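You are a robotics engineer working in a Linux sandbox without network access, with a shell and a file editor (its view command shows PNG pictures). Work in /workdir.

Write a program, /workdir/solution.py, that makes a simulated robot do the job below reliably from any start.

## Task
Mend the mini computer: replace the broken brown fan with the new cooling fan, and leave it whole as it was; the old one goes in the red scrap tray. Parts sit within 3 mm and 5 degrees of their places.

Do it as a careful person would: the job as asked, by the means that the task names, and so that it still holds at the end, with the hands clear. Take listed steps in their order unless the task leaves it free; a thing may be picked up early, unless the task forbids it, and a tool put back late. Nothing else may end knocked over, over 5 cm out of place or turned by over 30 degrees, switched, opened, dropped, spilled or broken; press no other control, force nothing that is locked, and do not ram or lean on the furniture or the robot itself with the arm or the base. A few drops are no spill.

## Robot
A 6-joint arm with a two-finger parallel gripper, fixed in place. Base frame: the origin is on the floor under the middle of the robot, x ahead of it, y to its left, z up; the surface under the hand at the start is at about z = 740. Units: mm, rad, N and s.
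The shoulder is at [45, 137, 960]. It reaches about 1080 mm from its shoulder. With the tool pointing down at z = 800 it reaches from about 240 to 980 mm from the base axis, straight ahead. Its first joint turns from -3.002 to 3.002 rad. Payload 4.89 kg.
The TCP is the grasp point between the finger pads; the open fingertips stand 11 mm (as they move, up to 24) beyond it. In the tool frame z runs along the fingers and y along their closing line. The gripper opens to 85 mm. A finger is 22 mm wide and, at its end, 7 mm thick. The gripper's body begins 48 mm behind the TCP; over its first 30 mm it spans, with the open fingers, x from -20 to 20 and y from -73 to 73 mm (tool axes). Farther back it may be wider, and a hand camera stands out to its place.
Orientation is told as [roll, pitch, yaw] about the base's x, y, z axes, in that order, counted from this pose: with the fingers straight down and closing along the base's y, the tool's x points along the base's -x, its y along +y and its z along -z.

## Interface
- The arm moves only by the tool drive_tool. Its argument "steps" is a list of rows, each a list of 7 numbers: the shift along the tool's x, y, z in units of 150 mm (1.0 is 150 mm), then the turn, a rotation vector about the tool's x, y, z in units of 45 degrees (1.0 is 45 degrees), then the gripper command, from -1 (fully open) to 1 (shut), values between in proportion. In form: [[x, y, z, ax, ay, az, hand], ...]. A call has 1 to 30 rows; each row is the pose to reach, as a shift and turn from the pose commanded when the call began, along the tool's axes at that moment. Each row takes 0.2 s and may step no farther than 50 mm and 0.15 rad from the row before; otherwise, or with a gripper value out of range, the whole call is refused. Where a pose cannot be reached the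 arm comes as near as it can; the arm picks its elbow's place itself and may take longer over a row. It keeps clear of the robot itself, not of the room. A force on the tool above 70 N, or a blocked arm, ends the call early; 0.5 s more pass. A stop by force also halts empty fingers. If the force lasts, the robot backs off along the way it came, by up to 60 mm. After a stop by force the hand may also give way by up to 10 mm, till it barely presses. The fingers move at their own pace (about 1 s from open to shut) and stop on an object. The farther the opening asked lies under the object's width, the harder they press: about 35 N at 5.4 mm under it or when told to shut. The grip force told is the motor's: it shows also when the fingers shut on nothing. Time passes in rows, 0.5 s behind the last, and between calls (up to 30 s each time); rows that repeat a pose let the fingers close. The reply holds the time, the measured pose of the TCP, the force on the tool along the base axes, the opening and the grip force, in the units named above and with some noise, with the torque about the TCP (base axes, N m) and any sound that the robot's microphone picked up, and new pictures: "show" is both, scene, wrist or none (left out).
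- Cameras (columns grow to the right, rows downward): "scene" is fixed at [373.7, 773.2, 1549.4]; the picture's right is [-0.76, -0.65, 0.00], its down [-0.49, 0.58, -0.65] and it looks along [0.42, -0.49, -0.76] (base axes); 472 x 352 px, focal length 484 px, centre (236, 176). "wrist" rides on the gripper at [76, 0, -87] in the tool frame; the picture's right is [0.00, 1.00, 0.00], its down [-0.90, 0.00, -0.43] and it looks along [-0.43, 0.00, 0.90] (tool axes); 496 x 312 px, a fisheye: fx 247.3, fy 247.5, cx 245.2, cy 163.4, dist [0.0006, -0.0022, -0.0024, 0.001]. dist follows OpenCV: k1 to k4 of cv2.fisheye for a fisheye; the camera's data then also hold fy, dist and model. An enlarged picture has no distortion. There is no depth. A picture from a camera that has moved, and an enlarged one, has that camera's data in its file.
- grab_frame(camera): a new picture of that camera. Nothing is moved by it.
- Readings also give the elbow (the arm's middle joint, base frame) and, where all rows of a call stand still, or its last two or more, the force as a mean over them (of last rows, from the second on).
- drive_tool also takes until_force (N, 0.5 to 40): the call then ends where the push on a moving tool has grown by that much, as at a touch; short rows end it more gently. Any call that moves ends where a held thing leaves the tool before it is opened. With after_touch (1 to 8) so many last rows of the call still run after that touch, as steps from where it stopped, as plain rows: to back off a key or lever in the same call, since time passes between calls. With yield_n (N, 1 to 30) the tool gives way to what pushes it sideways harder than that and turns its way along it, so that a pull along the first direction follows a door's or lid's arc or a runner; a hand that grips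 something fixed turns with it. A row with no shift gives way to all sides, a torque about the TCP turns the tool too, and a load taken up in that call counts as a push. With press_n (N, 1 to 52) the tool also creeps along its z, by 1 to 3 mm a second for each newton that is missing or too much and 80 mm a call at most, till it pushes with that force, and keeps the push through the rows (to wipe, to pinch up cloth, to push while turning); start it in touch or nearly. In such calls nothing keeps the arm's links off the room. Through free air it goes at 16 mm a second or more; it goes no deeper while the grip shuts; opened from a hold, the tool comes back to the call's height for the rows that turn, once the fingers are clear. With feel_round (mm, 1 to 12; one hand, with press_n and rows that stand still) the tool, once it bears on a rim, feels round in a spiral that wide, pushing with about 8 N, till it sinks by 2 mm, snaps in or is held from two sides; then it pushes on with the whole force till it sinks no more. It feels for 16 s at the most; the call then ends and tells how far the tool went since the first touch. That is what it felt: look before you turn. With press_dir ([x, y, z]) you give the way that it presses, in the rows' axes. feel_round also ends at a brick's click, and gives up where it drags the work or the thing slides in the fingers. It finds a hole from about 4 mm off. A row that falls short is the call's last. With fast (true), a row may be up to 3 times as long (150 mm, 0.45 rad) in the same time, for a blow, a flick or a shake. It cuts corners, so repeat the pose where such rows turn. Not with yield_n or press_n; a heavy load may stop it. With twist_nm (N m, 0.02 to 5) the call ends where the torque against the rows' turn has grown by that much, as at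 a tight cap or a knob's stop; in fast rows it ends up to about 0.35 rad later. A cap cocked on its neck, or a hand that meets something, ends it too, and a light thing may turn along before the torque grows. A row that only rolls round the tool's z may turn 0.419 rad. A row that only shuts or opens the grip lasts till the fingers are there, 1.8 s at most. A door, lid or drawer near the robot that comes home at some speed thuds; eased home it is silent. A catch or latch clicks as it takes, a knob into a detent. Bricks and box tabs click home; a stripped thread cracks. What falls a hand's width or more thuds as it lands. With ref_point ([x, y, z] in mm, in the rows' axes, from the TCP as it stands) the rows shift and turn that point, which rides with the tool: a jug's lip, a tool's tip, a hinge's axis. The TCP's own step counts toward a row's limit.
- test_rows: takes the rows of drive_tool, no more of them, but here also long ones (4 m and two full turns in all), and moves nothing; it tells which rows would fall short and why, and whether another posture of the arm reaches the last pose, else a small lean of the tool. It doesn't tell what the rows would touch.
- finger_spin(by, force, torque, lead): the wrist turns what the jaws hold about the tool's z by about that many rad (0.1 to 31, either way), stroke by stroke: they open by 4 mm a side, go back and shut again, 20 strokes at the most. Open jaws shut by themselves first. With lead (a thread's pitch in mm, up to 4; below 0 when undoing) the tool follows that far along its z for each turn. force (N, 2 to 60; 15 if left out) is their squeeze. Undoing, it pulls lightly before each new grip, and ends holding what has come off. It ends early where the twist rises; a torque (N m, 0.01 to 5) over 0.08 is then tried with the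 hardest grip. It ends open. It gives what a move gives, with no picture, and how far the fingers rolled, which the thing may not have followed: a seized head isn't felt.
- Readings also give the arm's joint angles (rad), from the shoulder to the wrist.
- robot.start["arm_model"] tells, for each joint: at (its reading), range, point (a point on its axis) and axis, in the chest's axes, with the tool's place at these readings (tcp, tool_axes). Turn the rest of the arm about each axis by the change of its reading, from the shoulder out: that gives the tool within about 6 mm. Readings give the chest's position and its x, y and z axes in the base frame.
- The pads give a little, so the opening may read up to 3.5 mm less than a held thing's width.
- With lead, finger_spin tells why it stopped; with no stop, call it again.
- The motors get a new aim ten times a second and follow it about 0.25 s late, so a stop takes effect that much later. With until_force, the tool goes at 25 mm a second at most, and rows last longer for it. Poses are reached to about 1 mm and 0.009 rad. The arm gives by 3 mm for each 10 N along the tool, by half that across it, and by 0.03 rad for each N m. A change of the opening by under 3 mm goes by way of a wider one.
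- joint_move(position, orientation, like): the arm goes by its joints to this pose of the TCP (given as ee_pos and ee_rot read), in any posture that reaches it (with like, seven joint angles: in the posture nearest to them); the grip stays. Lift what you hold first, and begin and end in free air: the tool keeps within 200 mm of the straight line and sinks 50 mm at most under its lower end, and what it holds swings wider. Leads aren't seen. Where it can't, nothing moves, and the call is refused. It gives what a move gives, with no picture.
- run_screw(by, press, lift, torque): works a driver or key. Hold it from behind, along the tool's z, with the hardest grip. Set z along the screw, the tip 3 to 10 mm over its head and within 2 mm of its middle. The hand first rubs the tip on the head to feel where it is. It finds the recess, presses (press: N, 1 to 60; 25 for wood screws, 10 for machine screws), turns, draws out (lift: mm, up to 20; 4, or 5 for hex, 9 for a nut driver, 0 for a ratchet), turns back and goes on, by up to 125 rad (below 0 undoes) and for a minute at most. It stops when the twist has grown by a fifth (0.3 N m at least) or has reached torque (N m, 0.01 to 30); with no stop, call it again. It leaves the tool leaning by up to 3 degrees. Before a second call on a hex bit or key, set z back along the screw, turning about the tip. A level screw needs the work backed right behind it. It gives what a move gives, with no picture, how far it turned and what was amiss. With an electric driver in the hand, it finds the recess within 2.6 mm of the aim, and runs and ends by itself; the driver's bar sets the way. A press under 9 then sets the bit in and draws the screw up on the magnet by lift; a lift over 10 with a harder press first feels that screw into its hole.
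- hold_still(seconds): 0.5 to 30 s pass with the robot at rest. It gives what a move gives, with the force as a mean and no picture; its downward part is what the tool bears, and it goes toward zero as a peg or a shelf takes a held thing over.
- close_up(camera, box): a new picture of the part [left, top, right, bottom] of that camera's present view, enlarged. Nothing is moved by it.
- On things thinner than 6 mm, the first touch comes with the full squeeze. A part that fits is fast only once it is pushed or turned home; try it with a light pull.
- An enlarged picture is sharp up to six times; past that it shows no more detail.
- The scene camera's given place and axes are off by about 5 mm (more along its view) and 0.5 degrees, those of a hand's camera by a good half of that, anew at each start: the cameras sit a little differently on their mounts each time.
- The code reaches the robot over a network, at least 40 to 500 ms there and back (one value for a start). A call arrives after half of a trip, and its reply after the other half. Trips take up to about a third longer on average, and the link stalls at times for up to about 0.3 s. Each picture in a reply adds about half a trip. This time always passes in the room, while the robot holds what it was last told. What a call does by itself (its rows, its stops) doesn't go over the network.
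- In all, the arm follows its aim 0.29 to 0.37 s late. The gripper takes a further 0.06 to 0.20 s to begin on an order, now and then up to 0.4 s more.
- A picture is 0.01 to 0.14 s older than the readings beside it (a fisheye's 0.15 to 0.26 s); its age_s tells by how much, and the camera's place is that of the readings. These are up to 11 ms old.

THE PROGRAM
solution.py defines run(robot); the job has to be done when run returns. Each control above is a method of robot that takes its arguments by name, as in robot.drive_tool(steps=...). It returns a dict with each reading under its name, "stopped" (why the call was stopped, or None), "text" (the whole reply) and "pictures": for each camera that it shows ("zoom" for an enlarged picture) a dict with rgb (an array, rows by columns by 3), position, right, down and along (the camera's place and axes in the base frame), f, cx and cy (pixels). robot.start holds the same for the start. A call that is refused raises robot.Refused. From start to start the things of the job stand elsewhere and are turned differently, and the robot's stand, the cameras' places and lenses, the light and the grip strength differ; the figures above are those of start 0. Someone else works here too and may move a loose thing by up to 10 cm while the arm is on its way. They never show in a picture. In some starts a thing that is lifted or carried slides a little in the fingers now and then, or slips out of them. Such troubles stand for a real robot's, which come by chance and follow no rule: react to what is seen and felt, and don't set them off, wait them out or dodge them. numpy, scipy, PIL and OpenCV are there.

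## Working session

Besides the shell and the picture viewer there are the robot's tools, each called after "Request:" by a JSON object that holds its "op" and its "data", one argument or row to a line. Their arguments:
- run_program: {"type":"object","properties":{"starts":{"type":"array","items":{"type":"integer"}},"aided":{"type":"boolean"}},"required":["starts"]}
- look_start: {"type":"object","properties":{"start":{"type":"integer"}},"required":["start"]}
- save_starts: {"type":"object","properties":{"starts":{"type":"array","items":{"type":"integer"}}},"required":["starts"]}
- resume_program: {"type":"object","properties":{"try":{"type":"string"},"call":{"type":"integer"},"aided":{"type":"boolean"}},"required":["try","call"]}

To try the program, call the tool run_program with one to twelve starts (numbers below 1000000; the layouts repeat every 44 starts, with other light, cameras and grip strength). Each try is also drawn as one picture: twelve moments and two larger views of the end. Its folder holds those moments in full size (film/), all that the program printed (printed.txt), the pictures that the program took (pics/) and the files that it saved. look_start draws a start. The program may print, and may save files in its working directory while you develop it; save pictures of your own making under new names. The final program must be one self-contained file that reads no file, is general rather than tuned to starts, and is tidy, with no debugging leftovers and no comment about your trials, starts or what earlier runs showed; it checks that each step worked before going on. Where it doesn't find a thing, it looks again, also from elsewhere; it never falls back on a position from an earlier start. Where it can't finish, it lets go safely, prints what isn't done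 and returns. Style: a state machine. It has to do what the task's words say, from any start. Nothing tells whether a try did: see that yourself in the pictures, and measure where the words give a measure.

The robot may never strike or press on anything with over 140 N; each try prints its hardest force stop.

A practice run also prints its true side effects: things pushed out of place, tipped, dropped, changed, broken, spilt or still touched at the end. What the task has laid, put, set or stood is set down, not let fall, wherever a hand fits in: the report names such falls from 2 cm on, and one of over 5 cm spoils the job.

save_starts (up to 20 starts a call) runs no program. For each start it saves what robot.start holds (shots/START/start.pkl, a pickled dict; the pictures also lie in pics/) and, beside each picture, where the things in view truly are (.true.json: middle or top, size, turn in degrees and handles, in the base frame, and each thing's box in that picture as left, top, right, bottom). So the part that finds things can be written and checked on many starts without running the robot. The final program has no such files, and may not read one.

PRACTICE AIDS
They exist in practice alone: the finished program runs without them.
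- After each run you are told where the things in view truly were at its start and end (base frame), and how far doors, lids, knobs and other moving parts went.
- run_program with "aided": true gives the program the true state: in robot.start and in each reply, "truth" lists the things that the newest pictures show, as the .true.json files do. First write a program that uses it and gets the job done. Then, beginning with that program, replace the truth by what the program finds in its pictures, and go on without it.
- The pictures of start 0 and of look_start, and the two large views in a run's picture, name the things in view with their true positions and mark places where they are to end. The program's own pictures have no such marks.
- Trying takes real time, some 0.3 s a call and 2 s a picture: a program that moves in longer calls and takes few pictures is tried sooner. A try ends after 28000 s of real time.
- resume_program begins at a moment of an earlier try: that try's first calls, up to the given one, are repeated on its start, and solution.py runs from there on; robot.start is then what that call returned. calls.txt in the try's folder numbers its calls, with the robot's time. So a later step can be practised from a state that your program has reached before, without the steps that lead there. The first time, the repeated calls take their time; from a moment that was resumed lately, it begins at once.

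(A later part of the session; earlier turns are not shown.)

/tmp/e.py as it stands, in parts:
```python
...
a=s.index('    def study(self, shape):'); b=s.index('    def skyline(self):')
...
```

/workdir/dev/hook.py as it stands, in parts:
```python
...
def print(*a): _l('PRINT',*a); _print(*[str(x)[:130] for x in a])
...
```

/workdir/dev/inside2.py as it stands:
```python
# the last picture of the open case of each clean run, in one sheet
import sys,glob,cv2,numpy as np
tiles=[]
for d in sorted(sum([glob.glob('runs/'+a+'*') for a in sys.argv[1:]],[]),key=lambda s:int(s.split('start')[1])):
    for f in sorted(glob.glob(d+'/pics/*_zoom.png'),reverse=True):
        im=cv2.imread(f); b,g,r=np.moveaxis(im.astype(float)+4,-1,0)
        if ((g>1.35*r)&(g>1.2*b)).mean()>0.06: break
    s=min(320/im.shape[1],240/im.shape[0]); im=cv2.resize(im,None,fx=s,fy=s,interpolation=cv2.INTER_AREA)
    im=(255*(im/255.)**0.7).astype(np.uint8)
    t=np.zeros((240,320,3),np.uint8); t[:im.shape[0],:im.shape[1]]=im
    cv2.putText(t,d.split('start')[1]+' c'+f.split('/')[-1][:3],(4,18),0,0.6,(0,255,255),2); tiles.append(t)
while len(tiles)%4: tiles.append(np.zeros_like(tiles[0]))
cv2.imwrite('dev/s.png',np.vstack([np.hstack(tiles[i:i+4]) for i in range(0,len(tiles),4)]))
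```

View /workdir/dev/s.png

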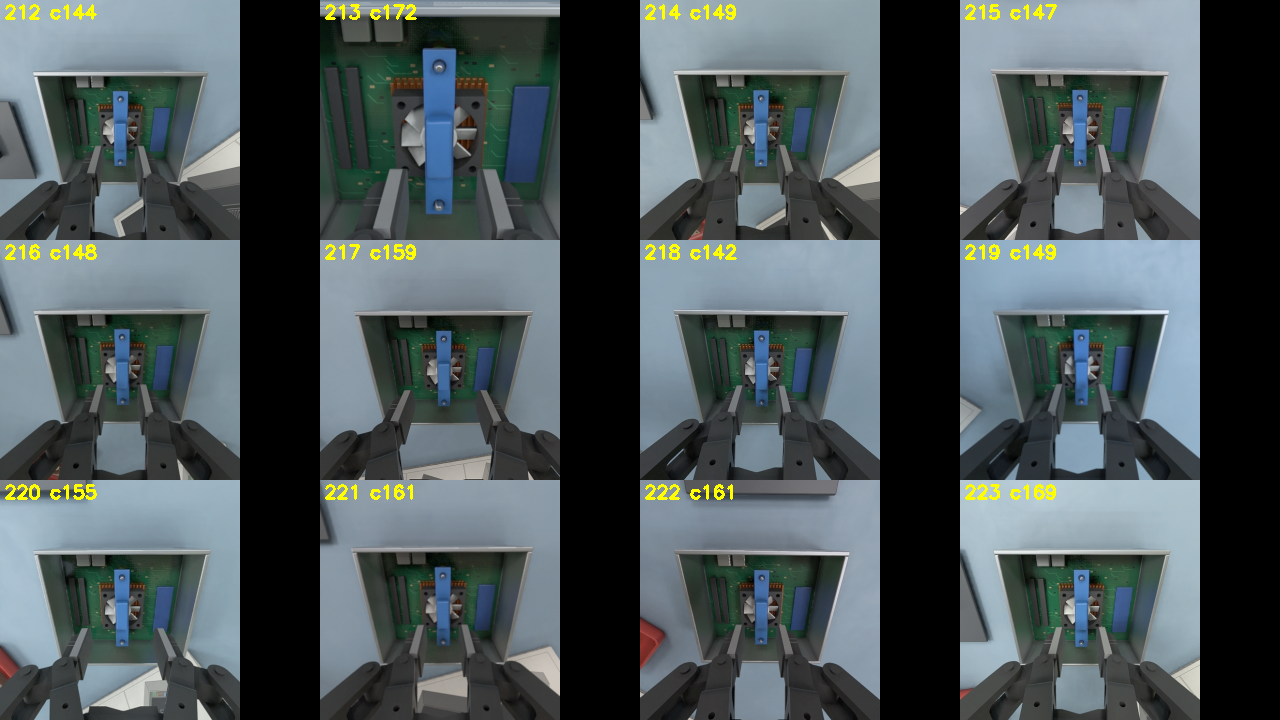

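Request:
{"op": "run_program", "data": {
  "starts": [224,225,226,227,228,229,230,231,232,233]
}}

```text
start 224: the program ran to its end; ended at 274 s after 144 calls; force stops 0; side effects: none; picture: runs/049_start224/film.png
truly, at the start (base frame, mm): mini computer case middle [649.0, 488.0, 770.0], turned -117.0 degrees; cooling fan middle [509.0, 232.0, 747.0], turned 58.0 degrees; vented lid middle [649.0, 488.0, 805.0], turned -117.0 degrees; red scrap tray top [672.0, 168.0, 744.0], turned -126.0 degrees; red scrap tray middle [672.0, 168.0, 752.0], turned -126.0 degrees
truly, at the end (base frame, mm): mini computer case middle [649.0, 488.0, 770.0], turned -117.0 degrees; vented lid middle [649.0, 488.0, 805.0], turned -117.0 degrees; broken brown fan middle [673.0, 168.0, 751.0], turned -126.0 degrees; red scrap tray top [672.0, 168.0, 744.0], turned -126.0 degrees; red scrap tray middle [672.0, 168.0, 752.0], turned -126.0 degrees
Done: the new fan is in, the computer is closed and the old fan is in the tray.

start 225: the program ran to its end; ended at 281 s after 144 calls; force stops 0; side effects: none; picture: runs/049_start225/film.png
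truly, at the start (base frame, mm): mini computer case middle [658.0, 525.0, 770.0], turned -147.0 degrees; cooling fan middle [778.0, 353.0, 747.0], turned -58.0 degrees; vented lid middle [658.0, 525.0, 805.0], turned -147.0 degrees; red scrap tray top [802.0, 188.0, 744.0], turned -81.0 degrees
truly, at the end (base frame, mm): mini computer case middle [658.0, 525.0, 770.0], turned -147.0 degrees; vented lid middle [658.0, 525.0, 805.0], turned -148.0 degrees; broken brown fan middle [801.0, 189.0, 751.0], turned -81.0 degrees; red scrap tray top [802.0, 188.0, 744.0], turned -81.0 degrees; red scrap tray middle [802.0, 188.0, 752.0], turned -81.0 degrees
Done: the new fan is in, the computer is closed and the old fan is in the tray.

start 226: the program ran to its end; ended at 324 s after 160 calls; force stops 0; side effects: none; picture: runs/049_start226/film.png
truly, at the start (base frame, mm): mini computer case middle [703.0, 490.0, 770.0], turned -165.0 degrees; cooling fan middle [527.0, 382.0, 747.0], turned 16.0 degrees; vented lid middle [703.0, 490.0, 805.0], turned -165.0 degrees; red scrap tray top [669.0, 197.0, 744.0], turned 71.0 degrees
truly, at the end (base frame, mm): mini computer case middle [703.0, 490.0, 770.0], turned -165.0 degrees; vented lid middle [703.0, 490.0, 805.0], turned -165.0 degrees; broken brown fan middle [671.0, 196.0, 751.0], turned 71.0 degrees; red scrap tray top [669.0, 197.0, 744.0], turned 71.0 degrees; red scrap tray middle [669.0, 197.0, 752.0], turned 71.0 degrees
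Trouble with the step to fit the new fan: the new fan is no longer between the fingers
Done: the new fan is in, the computer is closed and the old fan is in the tray.

start 227: the program ran to its end; ended at 293 s after 141 calls; force stops 0; side effects: none; picture: runs/049_start227/film.png
truly, at the start (base frame, mm): mini computer case middle [702.0, 540.0, 770.0], turned -38.0 degrees; cooling fan middle [732.0, 369.0, 747.0], turned -168.0 degrees; vented lid middle [702.0, 540.0, 805.0], turned -38.0 degrees; red scrap tray top [624.0, 207.0, 744.0], turned -103.0 degrees; red scrap tray middle [624.0, 207.0, 752.0], turned -103.0 degrees
truly, at the end (base frame, mm): mini computer case middle [702.0, 540.0, 770.0], turned -38.0 degrees; vented lid middle [702.0, 540.0, 805.0], turned -38.0 degrees; broken brown fan middle [631.0, 206.0, 751.0], turned -103.0 degrees; red scrap tray top [624.0, 207.0, 744.0], turned -103.0 degrees; red scrap tray middle [624.0, 207.0, 752.0], turned -103.0 degrees
Done: the new fan is in, the computer is closed and the old fan is in the tray.

start 228: the program ran to its end; ended at 282 s after 140 calls; force stops 0; side effects: none; picture: runs/049_start228/film.png
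truly, at the start (base frame, mm): mini computer case middle [523.0, 478.0, 770.0], turned -92.0 degrees; cooling fan middle [743.0, 436.0, 747.0], turned -52.0 degrees; vented lid middle [523.0, 478.0, 805.0], turned -92.0 degrees; red scrap tray top [553.0, 239.0, 744.0], turned -52.0 degrees; red scrap tray middle [553.0, 239.0, 752.0], turned -52.0 degrees
truly, at the end (base frame, mm): mini computer case middle [522.0, 478.0, 770.0], turned -91.0 degrees; vented lid middle [522.0, 478.0, 805.0], turned -92.0 degrees; broken brown fan middle [554.0, 239.0, 751.0], turned -52.0 degrees; red scrap tray top [553.0, 239.0, 744.0], turned -52.0 degrees; red scrap tray middle [553.0, 239.0, 752.0], turned -52.0 degrees
Done: the new fan is in, the computer is closed and the old fan is in the tray.

start 229: the program ran to its end; ended at 279 s after 146 calls; force stops 0; side effects: none; picture: runs/049_start229/film.png
truly, at the start (base frame, mm): mini computer case middle [495.0, 573.0, 770.0], turned -115.0 degrees; cooling fan middle [533.0, 400.0, 747.0], turned 80.0 degrees; vented lid middle [495.0, 573.0, 805.0], turned -115.0 degrees; red scrap tray top [697.0, 443.0, 744.0], turned -81.0 degrees
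truly, at the end (base frame, mm): mini computer case middle [495.0, 572.0, 770.0], turned -115.0 degrees; vented lid middle [495.0, 572.0, 805.0], turned -115.0 degrees; broken brown fan middle [704.0, 444.0, 751.0], turned -81.0 degrees; red scrap tray top [697.0, 443.0, 744.0], turned -81.0 degrees; red scrap tray middle [697.0, 443.0, 752.0], turned -81.0 degrees
Done: the new fan is in, the computer is closed and the old fan is in the tray.

start 230: the program ran to its end; ended at 284 s after 148 calls; force stops 0; side effects: none; picture: runs/049_start230/film.png
truly, at the start (base frame, mm): mini computer case middle [809.0, 525.0, 770.0], turned -70.0 degrees; cooling fan middle [679.0, 294.0, 747.0], turned 175.0 degrees; vented lid middle [809.0, 525.0, 805.0], turned -70.0 degrees; red scrap tray top [817.0, 310.0, 744.0], turned 86.0 degrees; red scrap tray middle [817.0, 310.0, 752.0], turned 86.0 degrees
truly, at the end (base frame, mm): mini computer case middle [809.0, 525.0, 770.0], turned -70.0 degrees; vented lid middle [809.0, 525.0, 805.0], turned -70.0 degrees; broken brown fan middle [815.0, 310.0, 751.0], turned -94.0 degrees; red scrap tray top [817.0, 310.0, 744.0], turned 86.0 degrees; red scrap tray middle [817.0, 310.0, 752.0], turned 86.0 degrees
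Done: the new fan is in, the computer is closed and the old fan is in the tray.

start 231: the program ran to its end; ended at 284 s after 151 calls; force stops 0; side effects: none; picture: runs/049_start231/film.png
truly, at the start (base frame, mm): mini computer case middle [694.0, 551.0, 770.0], turned -38.0 degrees; cooling fan middle [754.0, 349.0, 747.0], turned 157.0 degrees; vented lid middle [694.0, 551.0, 805.0], turned -38.0 degrees; red scrap tray top [661.0, 156.0, 744.0], turned -91.0 degrees
truly, at the end (base frame, mm): mini computer case middle [694.0, 551.0, 770.0], turned -38.0 degrees; vented lid middle [694.0, 551.0, 805.0], turned -38.0 degrees; broken brown fan middle [662.0, 156.0, 751.0], turned -91.0 degrees; red scrap tray top [661.0, 156.0, 744.0], turned -91.0 degrees; red scrap tray middle [661.0, 156.0, 752.0], turned -91.0 degrees
Done: the new fan is in, the computer is closed and the old fan is in the tray.

start 232: the program ran to its end; ended at 287 s after 150 calls; force stops 0; side effects: none; picture: runs/049_start232/film.png
truly, at the start (base frame, mm): mini computer case middle [718.0, 487.0, 770.0], turned -95.0 degrees; cooling fan middle [645.0, 301.0, 747.0], turned -162.0 degrees; vented lid middle [718.0, 487.0, 805.0], turned -95.0 degrees; red scrap tray top [686.0, 163.0, 744.0], turned -141.0 degrees; red scrap tray middle [686.0, 163.0, 752.0], turned -141.0 degrees
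truly, at the end (base frame, mm): mini computer case middle [718.0, 487.0, 770.0], turned -95.0 degrees; vented lid middle [718.0, 487.0, 805.0], turned -95.0 degrees; broken brown fan middle [686.0, 165.0, 751.0], turned -141.0 degrees; red scrap tray top [686.0, 163.0, 744.0], turned -141.0 degrees; red scrap tray middle [686.0, 163.0, 752.0], turned -141.0 degrees; computer leaflet middle [950.0, 322.0, 873.0], turned -88.0 degrees
Done: the new fan is in, the computer is closed and the old fan is in the tray.

start 233: the program ran to its end; ended at 289 s after 141 calls; force stops 0; side effects: none; picture: runs/049_start233/film.png
truly, at the start (base frame, mm): mini computer case middle [606.0, 492.0, 770.0], turned -87.0 degrees; cooling fan middle [749.0, 249.0, 747.0], turned -32.0 degrees; vented lid middle [606.0, 492.0, 805.0], turned -87.0 degrees; red scrap tray top [591.0, 275.0, 744.0], turned -34.0 degrees; red scrap tray middle [591.0, 275.0, 752.0], turned -34.0 degrees
truly, at the end (base frame, mm): mini computer case middle [605.0, 492.0, 770.0], turned -87.0 degrees; vented lid middle [605.0, 492.0, 805.0], turned -86.0 degrees; broken brown fan middle [591.0, 276.0, 751.0], turned -34.0 degrees; red scrap tray top [591.0, 275.0, 744.0], turned -34.0 degrees; red scrap tray middle [591.0, 275.0, 752.0], turned -34.0 degrees
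Done: the new fan is in, the computer is closed and the old fan is in the tray.
```

Request:
{"op": "run_program", "data": {
  "starts": [234,235,236,237,238,239,240,241,242,243]
}}

```text
start 234: the program ran to its end; ended at 278 s after 140 calls; force stops 0; side effects: none; picture: runs/050_start234/film.png
truly, at the start (base frame, mm): mini computer case middle [701.0, 413.0, 770.0], turned -3.0 degrees; cooling fan middle [615.0, 217.0, 747.0], turned -94.0 degrees; vented lid middle [701.0, 413.0, 805.0], turned -3.0 degrees; red scrap tray top [761.0, 184.0, 744.0], turned -116.0 degrees
truly, at the end (base frame, mm): mini computer case middle [700.0, 413.0, 770.0], turned -3.0 degrees; vented lid middle [700.0, 413.0, 805.0], turned -4.0 degrees; broken brown fan middle [765.0, 190.0, 751.0], turned -115.0 degrees; red scrap tray top [761.0, 184.0, 744.0], turned -116.0 degrees; red scrap tray middle [761.0, 184.0, 752.0], turned -116.0 degrees
Done: the new fan is in, the computer is closed and the old fan is in the tray.

start 235: the program ran to its end; ended at 329 s after 147 calls; force stops 0; side effects: none; picture: runs/050_start235/film.png
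truly, at the start (base frame, mm): mini computer case middle [765.0, 461.0, 770.0], turned -64.0 degrees; cooling fan middle [683.0, 244.0, 747.0], turned -136.0 degrees; vented lid middle [765.0, 461.0, 805.0], turned -64.0 degrees; red scrap tray top [685.0, 76.0, 744.0], turned -105.0 degrees
truly, at the end (base frame, mm): mini computer case middle [765.0, 461.0, 770.0], turned -64.0 degrees; vented lid middle [765.0, 461.0, 805.0], turned -64.0 degrees; broken brown fan middle [682.0, 77.0, 751.0], turned -104.0 degrees; red scrap tray top [685.0, 76.0, 744.0], turned -105.0 degrees; red scrap tray middle [685.0, 76.0, 752.0], turned -105.0 degrees
Done: the new fan is in, the computer is closed and the old fan is in the tray.

start 236: the program ran to its end; ended at 280 s after 144 calls; force stops 0; side effects: none; picture: runs/050_start236/film.png
truly, at the start (base frame, mm): mini computer case middle [629.0, 474.0, 770.0], turned -97.0 degrees; cooling fan middle [655.0, 210.0, 747.0], turned -124.0 degrees; vented lid middle [629.0, 474.0, 805.0], turned -97.0 degrees; red scrap tray top [809.0, 266.0, 744.0], turned -144.0 degrees
truly, at the end (base frame, mm): mini computer case middle [628.0, 474.0, 770.0], turned -97.0 degrees; vented lid middle [628.0, 474.0, 805.0], turned -97.0 degrees; broken brown fan middle [810.0, 266.0, 751.0], turned -144.0 degrees; red scrap tray top [809.0, 266.0, 744.0], turned -144.0 degrees; red scrap tray middle [809.0, 266.0, 752.0], turned -144.0 degrees
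Done: the new fan is in, the computer is closed and the old fan is in the tray.

start 237: the program ran to its end; ended at 345 s after 162 calls; force stops 0; side effects: none; picture: runs/050_start237/film.png
truly, at the start (base frame, mm): mini computer case middle [664.0, 681.0, 770.0], turned -59.0 degrees; cooling fan middle [679.0, 444.0, 747.0], turned 95.0 degrees; vented lid middle [664.0, 681.0, 805.0], turned -59.0 degrees; red scrap tray top [668.0, 310.0, 744.0], turned -69.0 degrees; red scrap tray middle [668.0, 310.0, 752.0], turned -69.0 degrees
truly, at the end (base frame, mm): mini computer case middle [664.0, 682.0, 770.0], turned -59.0 degrees; vented lid middle [664.0, 682.0, 805.0], turned -59.0 degrees; broken brown fan middle [669.0, 310.0, 751.0], turned -69.0 degrees; red scrap tray top [668.0, 310.0, 744.0], turned -69.0 degrees; red scrap tray middle [668.0, 310.0, 752.0], turned -69.0 degrees
Trouble with the step to put the lid back: the lid is no longer between the fingers
Done: the new fan is in, the computer is closed and the old fan is in the tray.

start 238: the program ran to its end; ended at 301 s after 154 calls; force stops 0; side effects: none; picture: runs/050_start238/film.png
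truly, at the start (base frame, mm): mini computer case middle [723.0, 507.0, 770.0], turned -52.0 degrees; cooling fan middle [731.0, 302.0, 747.0], turned -3.0 degrees; vented lid middle [723.0, 507.0, 805.0], turned -52.0 degrees; red scrap tray top [771.0, 167.0, 744.0], turned -78.0 degrees
truly, at the end (base frame, mm): mini computer case middle [722.0, 507.0, 770.0], turned -52.0 degrees; vented lid middle [722.0, 507.0, 805.0], turned -52.0 degrees; broken brown fan middle [769.0, 167.0, 751.0], turned -78.0 degrees; red scrap tray top [771.0, 167.0, 744.0], turned -78.0 degrees; red scrap tray middle [771.0, 167.0, 752.0], turned -78.0 degrees
Trouble with the step to put the clip back: the clip is no longer between the fingers
Done: the new fan is in, the computer is closed and the old fan is in the tray.

start 239: the program ran to its end; ended at 315 s after 142 calls; force stops 0; side effects: none; picture: runs/050_start239/film.png
truly, at the start (base frame, mm): mini computer case middle [608.0, 441.0, 770.0], turned -118.0 degrees; cooling fan middle [762.0, 429.0, 747.0], turned -98.0 degrees; vented lid middle [608.0, 441.0, 805.0], turned -118.0 degrees; red scrap tray top [877.0, 203.0, 744.0], turned -124.0 degrees
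truly, at the end (base frame, mm): mini computer case middle [607.0, 441.0, 770.0], turned -118.0 degrees; vented lid middle [607.0, 441.0, 805.0], turned -118.0 degrees; broken brown fan middle [877.0, 204.0, 751.0], turned -123.0 degrees; red scrap tray top [877.0, 203.0, 744.0], turned -124.0 degrees; red scrap tray middle [877.0, 203.0, 752.0], turned -124.0 degrees
Done: the new fan is in, the computer is closed and the old fan is in the tray.

start 240: the program ran to its end; ended at 337 s after 156 calls; force stops 0; side effects: none; picture: runs/050_start240/film.png
truly, at the start (base frame, mm): mini computer case middle [732.0, 546.0, 770.0], turned -40.0 degrees; cooling fan middle [743.0, 268.0, 747.0], turned 148.0 degrees; vented lid middle [732.0, 546.0, 805.0], turned -40.0 degrees; red scrap tray top [573.0, 279.0, 744.0], turned 9.0 degrees; red scrap tray middle [573.0, 279.0, 752.0], turned 9.0 degrees
truly, at the end (base frame, mm): mini computer case middle [731.0, 546.0, 770.0], turned -40.0 degrees; vented lid middle [731.0, 546.0, 805.0], turned -40.0 degrees; broken brown fan middle [573.0, 277.0, 751.0], turned 9.0 degrees; red scrap tray top [573.0, 279.0, 744.0], turned 9.0 degrees; red scrap tray middle [573.0, 279.0, 752.0], turned 9.0 degrees
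Trouble with the step to put the lid back: the lid is no longer between the fingers
Done: the new fan is in, the computer is closed and the old fan is in the tray.

start 241: the program ran to its end; ended at 306 s after 146 calls; force stops 0; side effects: none; picture: runs/050_start241/film.png
truly, at the start (base frame, mm): mini computer case middle [720.0, 427.0, 770.0], turned -141.0 degrees; cooling fan middle [508.0, 309.0, 747.0], turned -56.0 degrees; vented lid middle [720.0, 427.0, 805.0], turned -141.0 degrees; red scrap tray top [658.0, 170.0, 744.0], turned -114.0 degrees; red scrap tray middle [658.0, 170.0, 752.0], turned -114.0 degrees
truly, at the end (base frame, mm): mini computer case middle [720.0, 428.0, 770.0], turned -141.0 degrees; vented lid middle [720.0, 428.0, 805.0], turned -141.0 degrees; broken brown fan middle [659.0, 169.0, 751.0], turned -114.0 degrees; red scrap tray top [658.0, 170.0, 744.0], turned -114.0 degrees; red scrap tray middle [658.0, 170.0, 752.0], turned -114.0 degrees
Done: the new fan is in, the computer is closed and the old fan is in the tray.

start 242: the program ran to its end; ended at 296 s after 157 calls; force stops 0; side effects: none; picture: runs/050_start242/film.png
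truly, at the start (base frame, mm): mini computer case middle [818.0, 67.0, 770.0], turned -163.0 degrees; cooling fan middle [888.0, -199.0, 747.0], turned 85.0 degrees; vented lid middle [818.0, 67.0, 805.0], turned -163.0 degrees; red scrap tray top [717.0, -174.0, 744.0], turned -156.0 degrees; red scrap tray middle [717.0, -174.0, 752.0], turned -156.0 degrees
truly, at the end (base frame, mm): mini computer case middle [818.0, 68.0, 770.0], turned -163.0 degrees; vented lid middle [818.0, 68.0, 805.0], turned -163.0 degrees; broken brown fan middle [717.0, -175.0, 751.0], turned -156.0 degrees; red scrap tray top [717.0, -174.0, 744.0], turned -156.0 degrees; red scrap tray middle [717.0, -174.0, 752.0], turned -156.0 degrees
Trouble with the step to put the lid back: the fingers met something on their way to the lid
Done: the new fan is in, the computer is closed and the old fan is in the tray.

start 243: the program ran to its end; ended at 271 s after 142 calls; force stops 0; side effects: none; picture: runs/050_start243/film.png
truly, at the start (base frame, mm): mini computer case middle [573.0, 471.0, 770.0], turned -82.0 degrees; cooling fan middle [718.0, 319.0, 747.0], turned -81.0 degrees; vented lid middle [573.0, 471.0, 805.0], turned -82.0 degrees; red scrap tray top [621.0, 173.0, 744.0], turned -98.0 degrees
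truly, at the end (base frame, mm): mini computer case middle [573.0, 471.0, 770.0], turned -82.0 degrees; vented lid middle [573.0, 471.0, 805.0], turned -82.0 degrees; broken brown fan middle [623.0, 173.0, 751.0], turned -98.0 degrees; red scrap tray top [621.0, 173.0, 744.0], turned -98.0 degrees; red scrap tray middle [621.0, 173.0, 752.0], turned -98.0 degrees
Done: the new fan is in, the computer is closed and the old fan is in the tray.
```

```bash
cd /workdir; python3 dev/inside2.py 049_ 050_; cat runs/04[7-9]_*/printed.txt runs/050_*/printed.txt | sort | uniq -c; grep -l Trouble runs/04[7-9]_*/printed.txt runs/050_*/printed.txt
```

```text
     44 Done: the new fan is in, the computer is closed and the old fan is in the tray.
      3 Trouble with the step to fit the new fan: the new fan is no longer between the fingers
      1 Trouble with the step to put the clip back: stopped in row 9: the held thing left the tool; the commanded pose is now the measured one
      3 Trouble with the step to put the clip back: the clip is no longer between the fingers
      1 Trouble with the step to put the lid back: the fingers met something on their way to the lid
      4 Trouble with the step to put the lid back: the lid is no longer between the fingers
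runs/047_start206/printed.txt
runs/048_start213/printed.txt
runs/048_start217/printed.txt
runs/048_start220/printed.txt
runs/048_start221/printed.txt
runs/048_start222/printed.txt
runs/048_start223/printed.txt
runs/049_start226/printed.txt
runs/050_start237/printed.txt
runs/050_start238/printed.txt
runs/050_start240/printed.txt
runs/050_start242/printed.txt
```

View /workdir/dev/s.png

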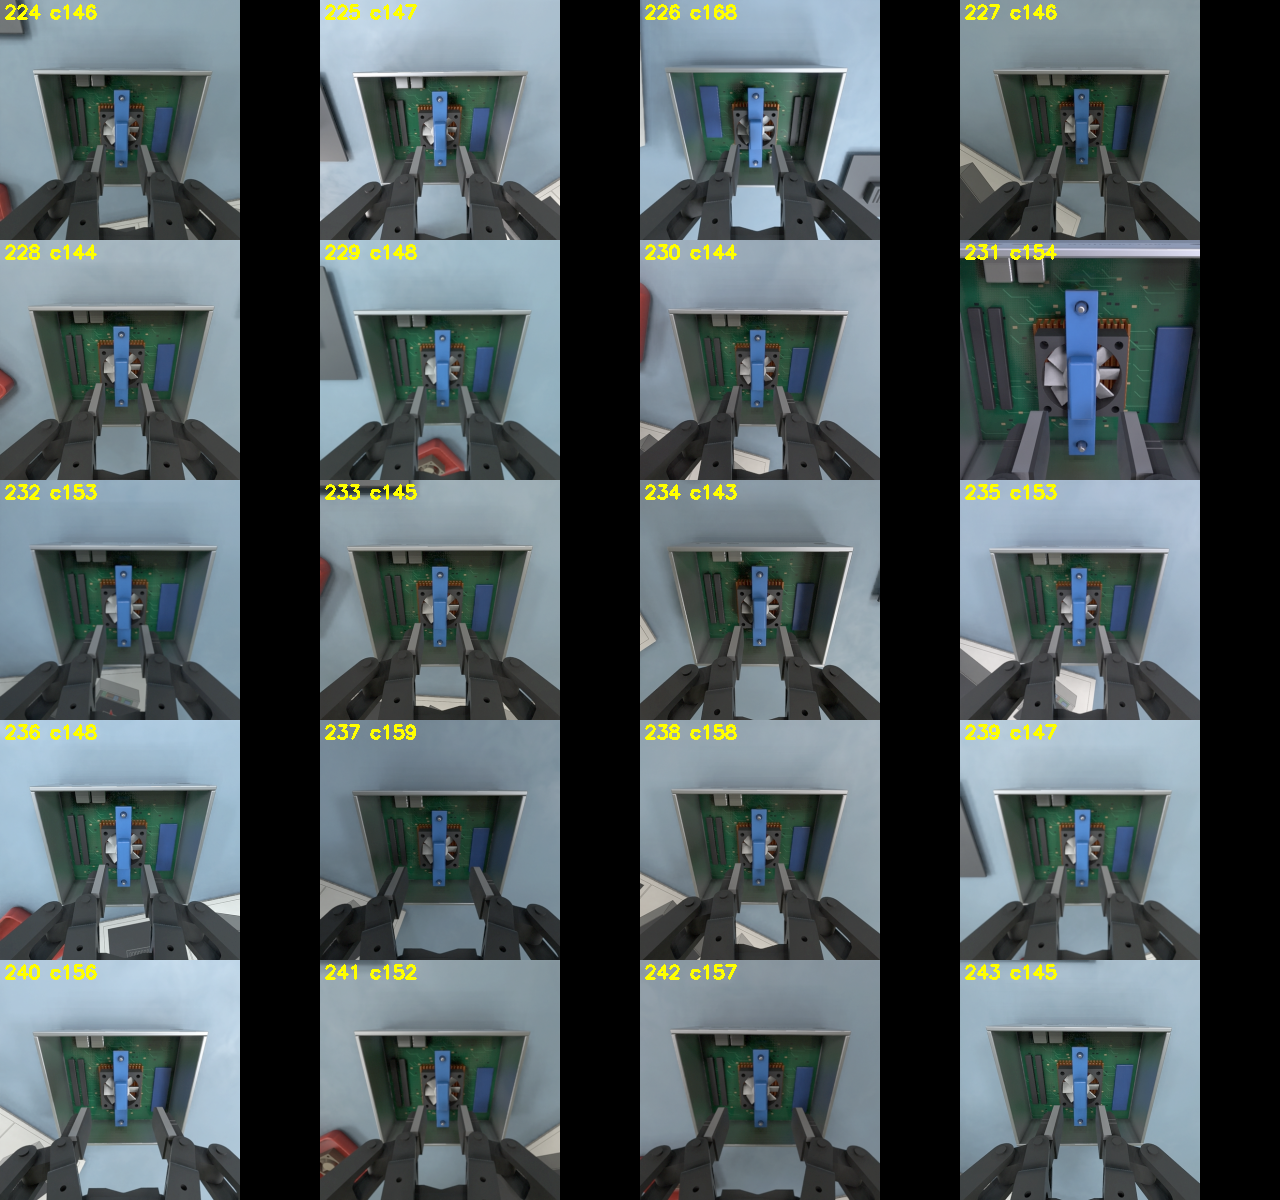

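View /workdir/runs/050_start242/film.png

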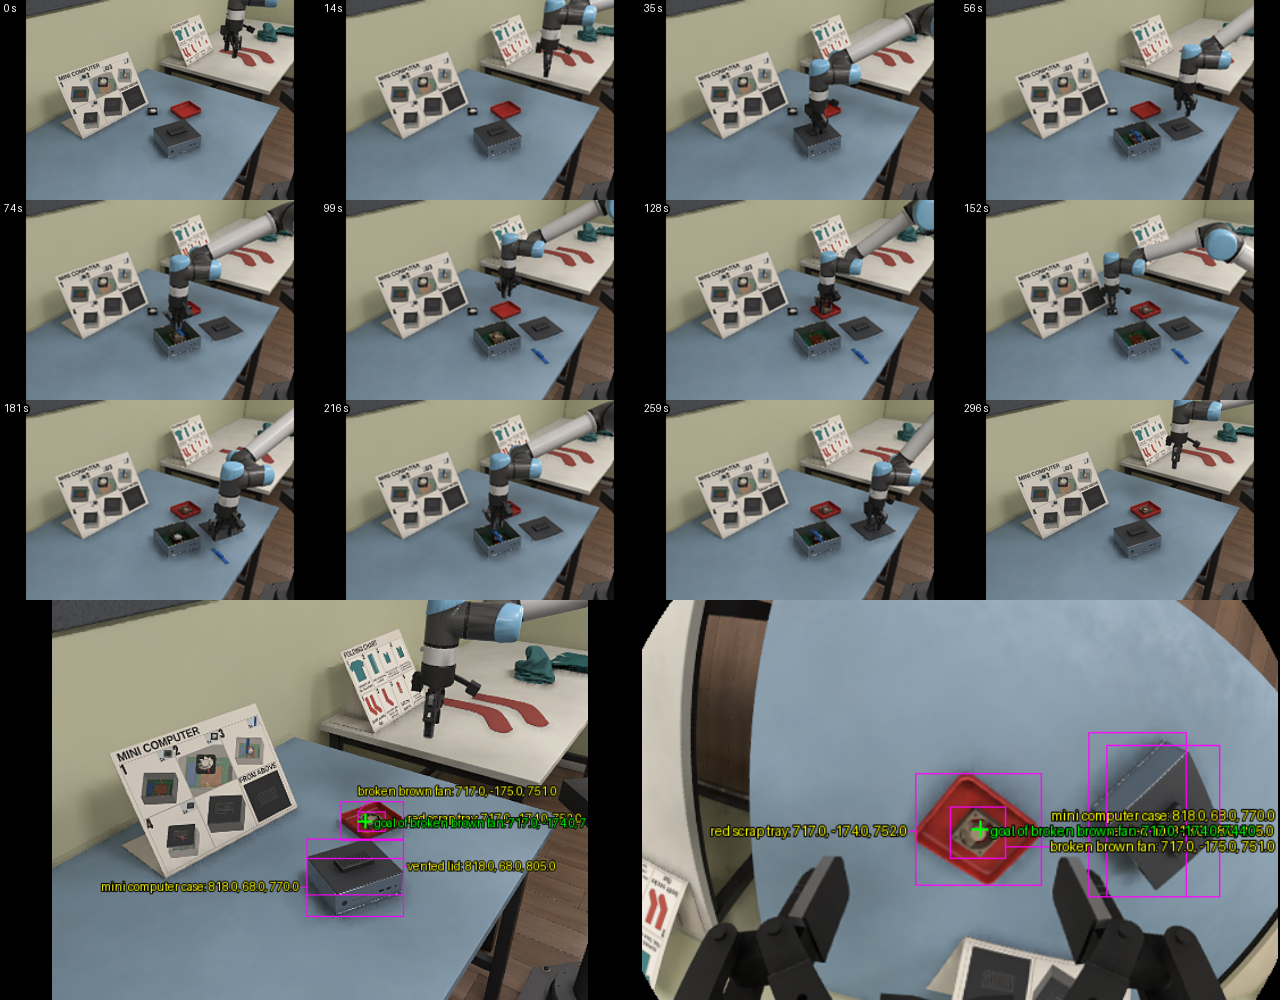

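View /workdir/runs/048_start213/film.png

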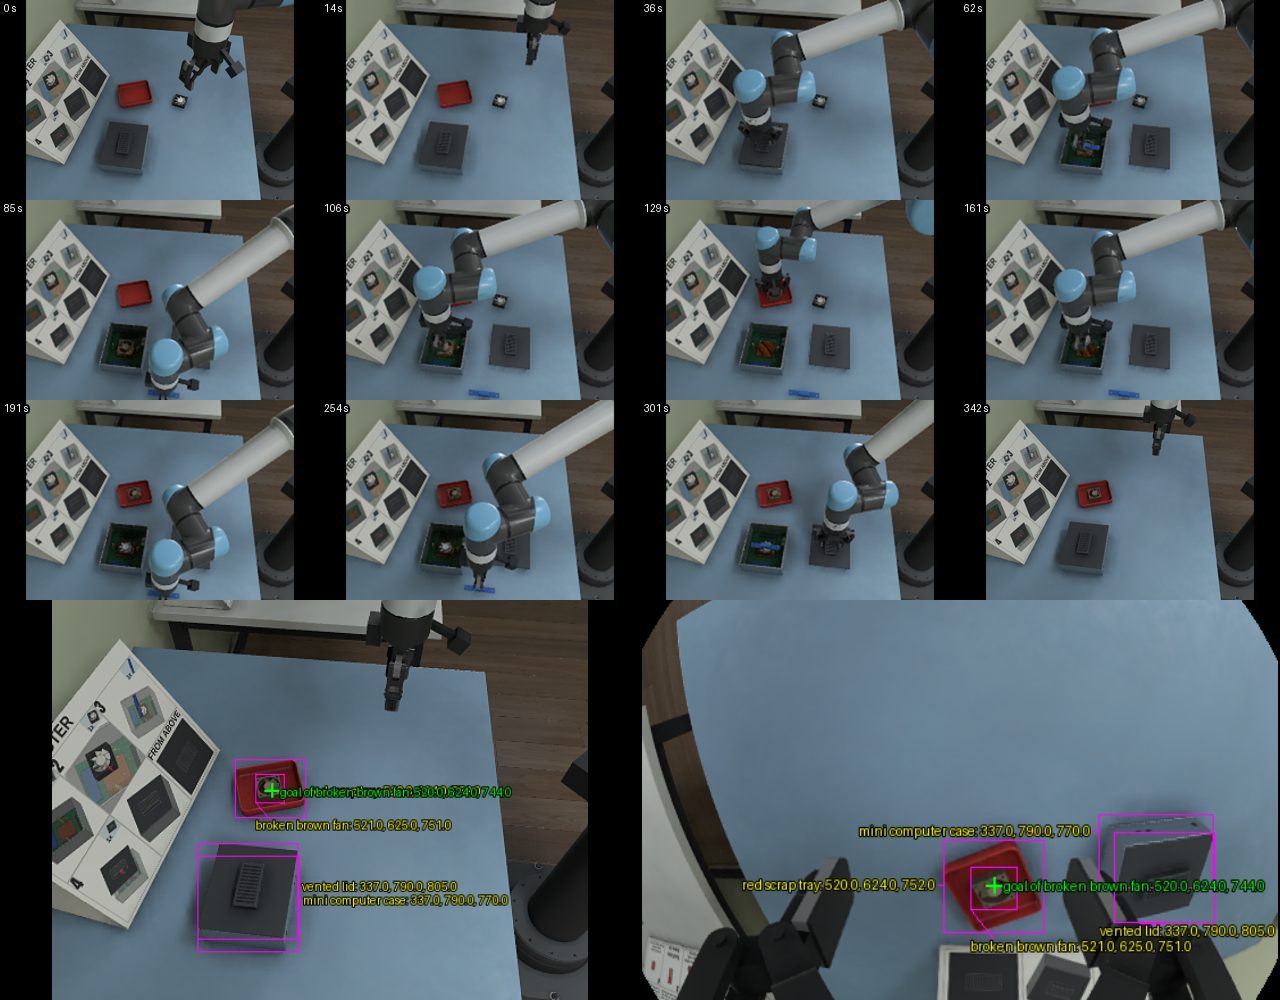

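```bash
cd /workdir; md5sum solution.py runs/047_start200/solution.py runs/050_start243/solution.py; awk 'length>120' solution.py; grep -nE "open\(|pickle|truth|import os|import sys|debug|TODO|trial|start [0-9]|time\.sleep" solution.py; grep -n "print(" solution.py; python3 -m pyflakes solution.py 2>&1 | head; python3 - <<'E'
import ast,re
s=open('/workdir/solution.py').read(); t=ast.parse(s)
names=[n.name for n in ast.walk(t) if isinstance(n,(ast.FunctionDef,ast.ClassDef))]
names+=[x.id for n in t.body if isinstance(n,ast.Assign) for tg in n.targets for x in ast.walk(tg) if isinstance(x,ast.Name)]
names+=[a.asname or a.name for n in t.body if isinstance(n,(ast.Import,ast.ImportFrom)) for a in n.names]
print('unused:',[n for n in set(names) if len(re.findall(r'\b'+re.escape(n)+r'\b',s))<2])
E
grep -n "#" solution.py | grep -v "^[0-9]*:# ---" | cut -c1-150; diff -r src dev/src_v7 && echo backed-up
```

```text
66b6977aa8ec6cfa647bfc90b9172bd8  solution.py
66b6977aa8ec6cfa647bfc90b9172bd8  runs/047_start200/solution.py
66b6977aa8ec6cfa647bfc90b9172bd8  runs/050_start243/solution.py
1204:                print(f"Trouble with the step to {steps[state]}: {trouble}")
1208:            print("Done: the new fan is in, the computer is closed and the old fan is in the tray.")
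1210:            print("Not done:", "; ".join(list(steps.values())[list(steps).index(state):]))
python3.13: No module named pyflakes
unused: []
95:FINGER_ROOMS = 16.0, 7.0    # how much wider than a part the fingers open: as a rule, and in a tight place
133:        self.edges = np.zeros((0, 4, 3))                            # point, direction, normals of both faces
134:        self.patches = defaultdict(lambda: np.zeros((0, 2, 3)))     # for each colour: point, normal of its face
213:    clip.edges = clip.edges[clip.edges[:, 0, 2] > handle[0, 2]]     # the handle's foot blends into the plate
261:# Where the parts belong, in the frame of the case.
267:# Ranges of log(red / blue), of the excess of green and of brightness, all relative to the table.
689:GOOD_FIT = 0.72             # the least score at which a thing counts as seen
690:FAIR_FIT = 0.6              # the same for a part that is seen from several sides, or between the fingers
692:FALL_REACHES = 150.0, 50.0  # how far round its last place a fallen part is sought, in turn
888:HOVER_Z = 852.0             # the least height from which the empty hand looks at a thing
889:CLEARANCE = 16.0            # how far the hand and its load pass over the highest thing on the table
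890:SNAP_FORCE = 20.0           # the push, in N, that takes the clip and the lid home
891:DRAG_LENGTH = 22.0          # how far a hemmed-in part is drawn along a wall of the case
892:HEMMED_IN = 15              # the crowding from which a grip is unlikely to work
893:UNUSABLE = 100.0            # the cost of a pose that the arm cannot take
912:        self.grip = LID.grips[0]        # the grip in use, or last used
1018:        self.grip_failed = True             # until the part has come free
1301:            bench.poses[OLD_FAN] = bench.poses[OLD_FAN] @ UPSIDE_DOWN       # scrap may lie either way up
1354:                self.measure_from_above(CASE)       # the fingers may have pushed it
backed-up
```

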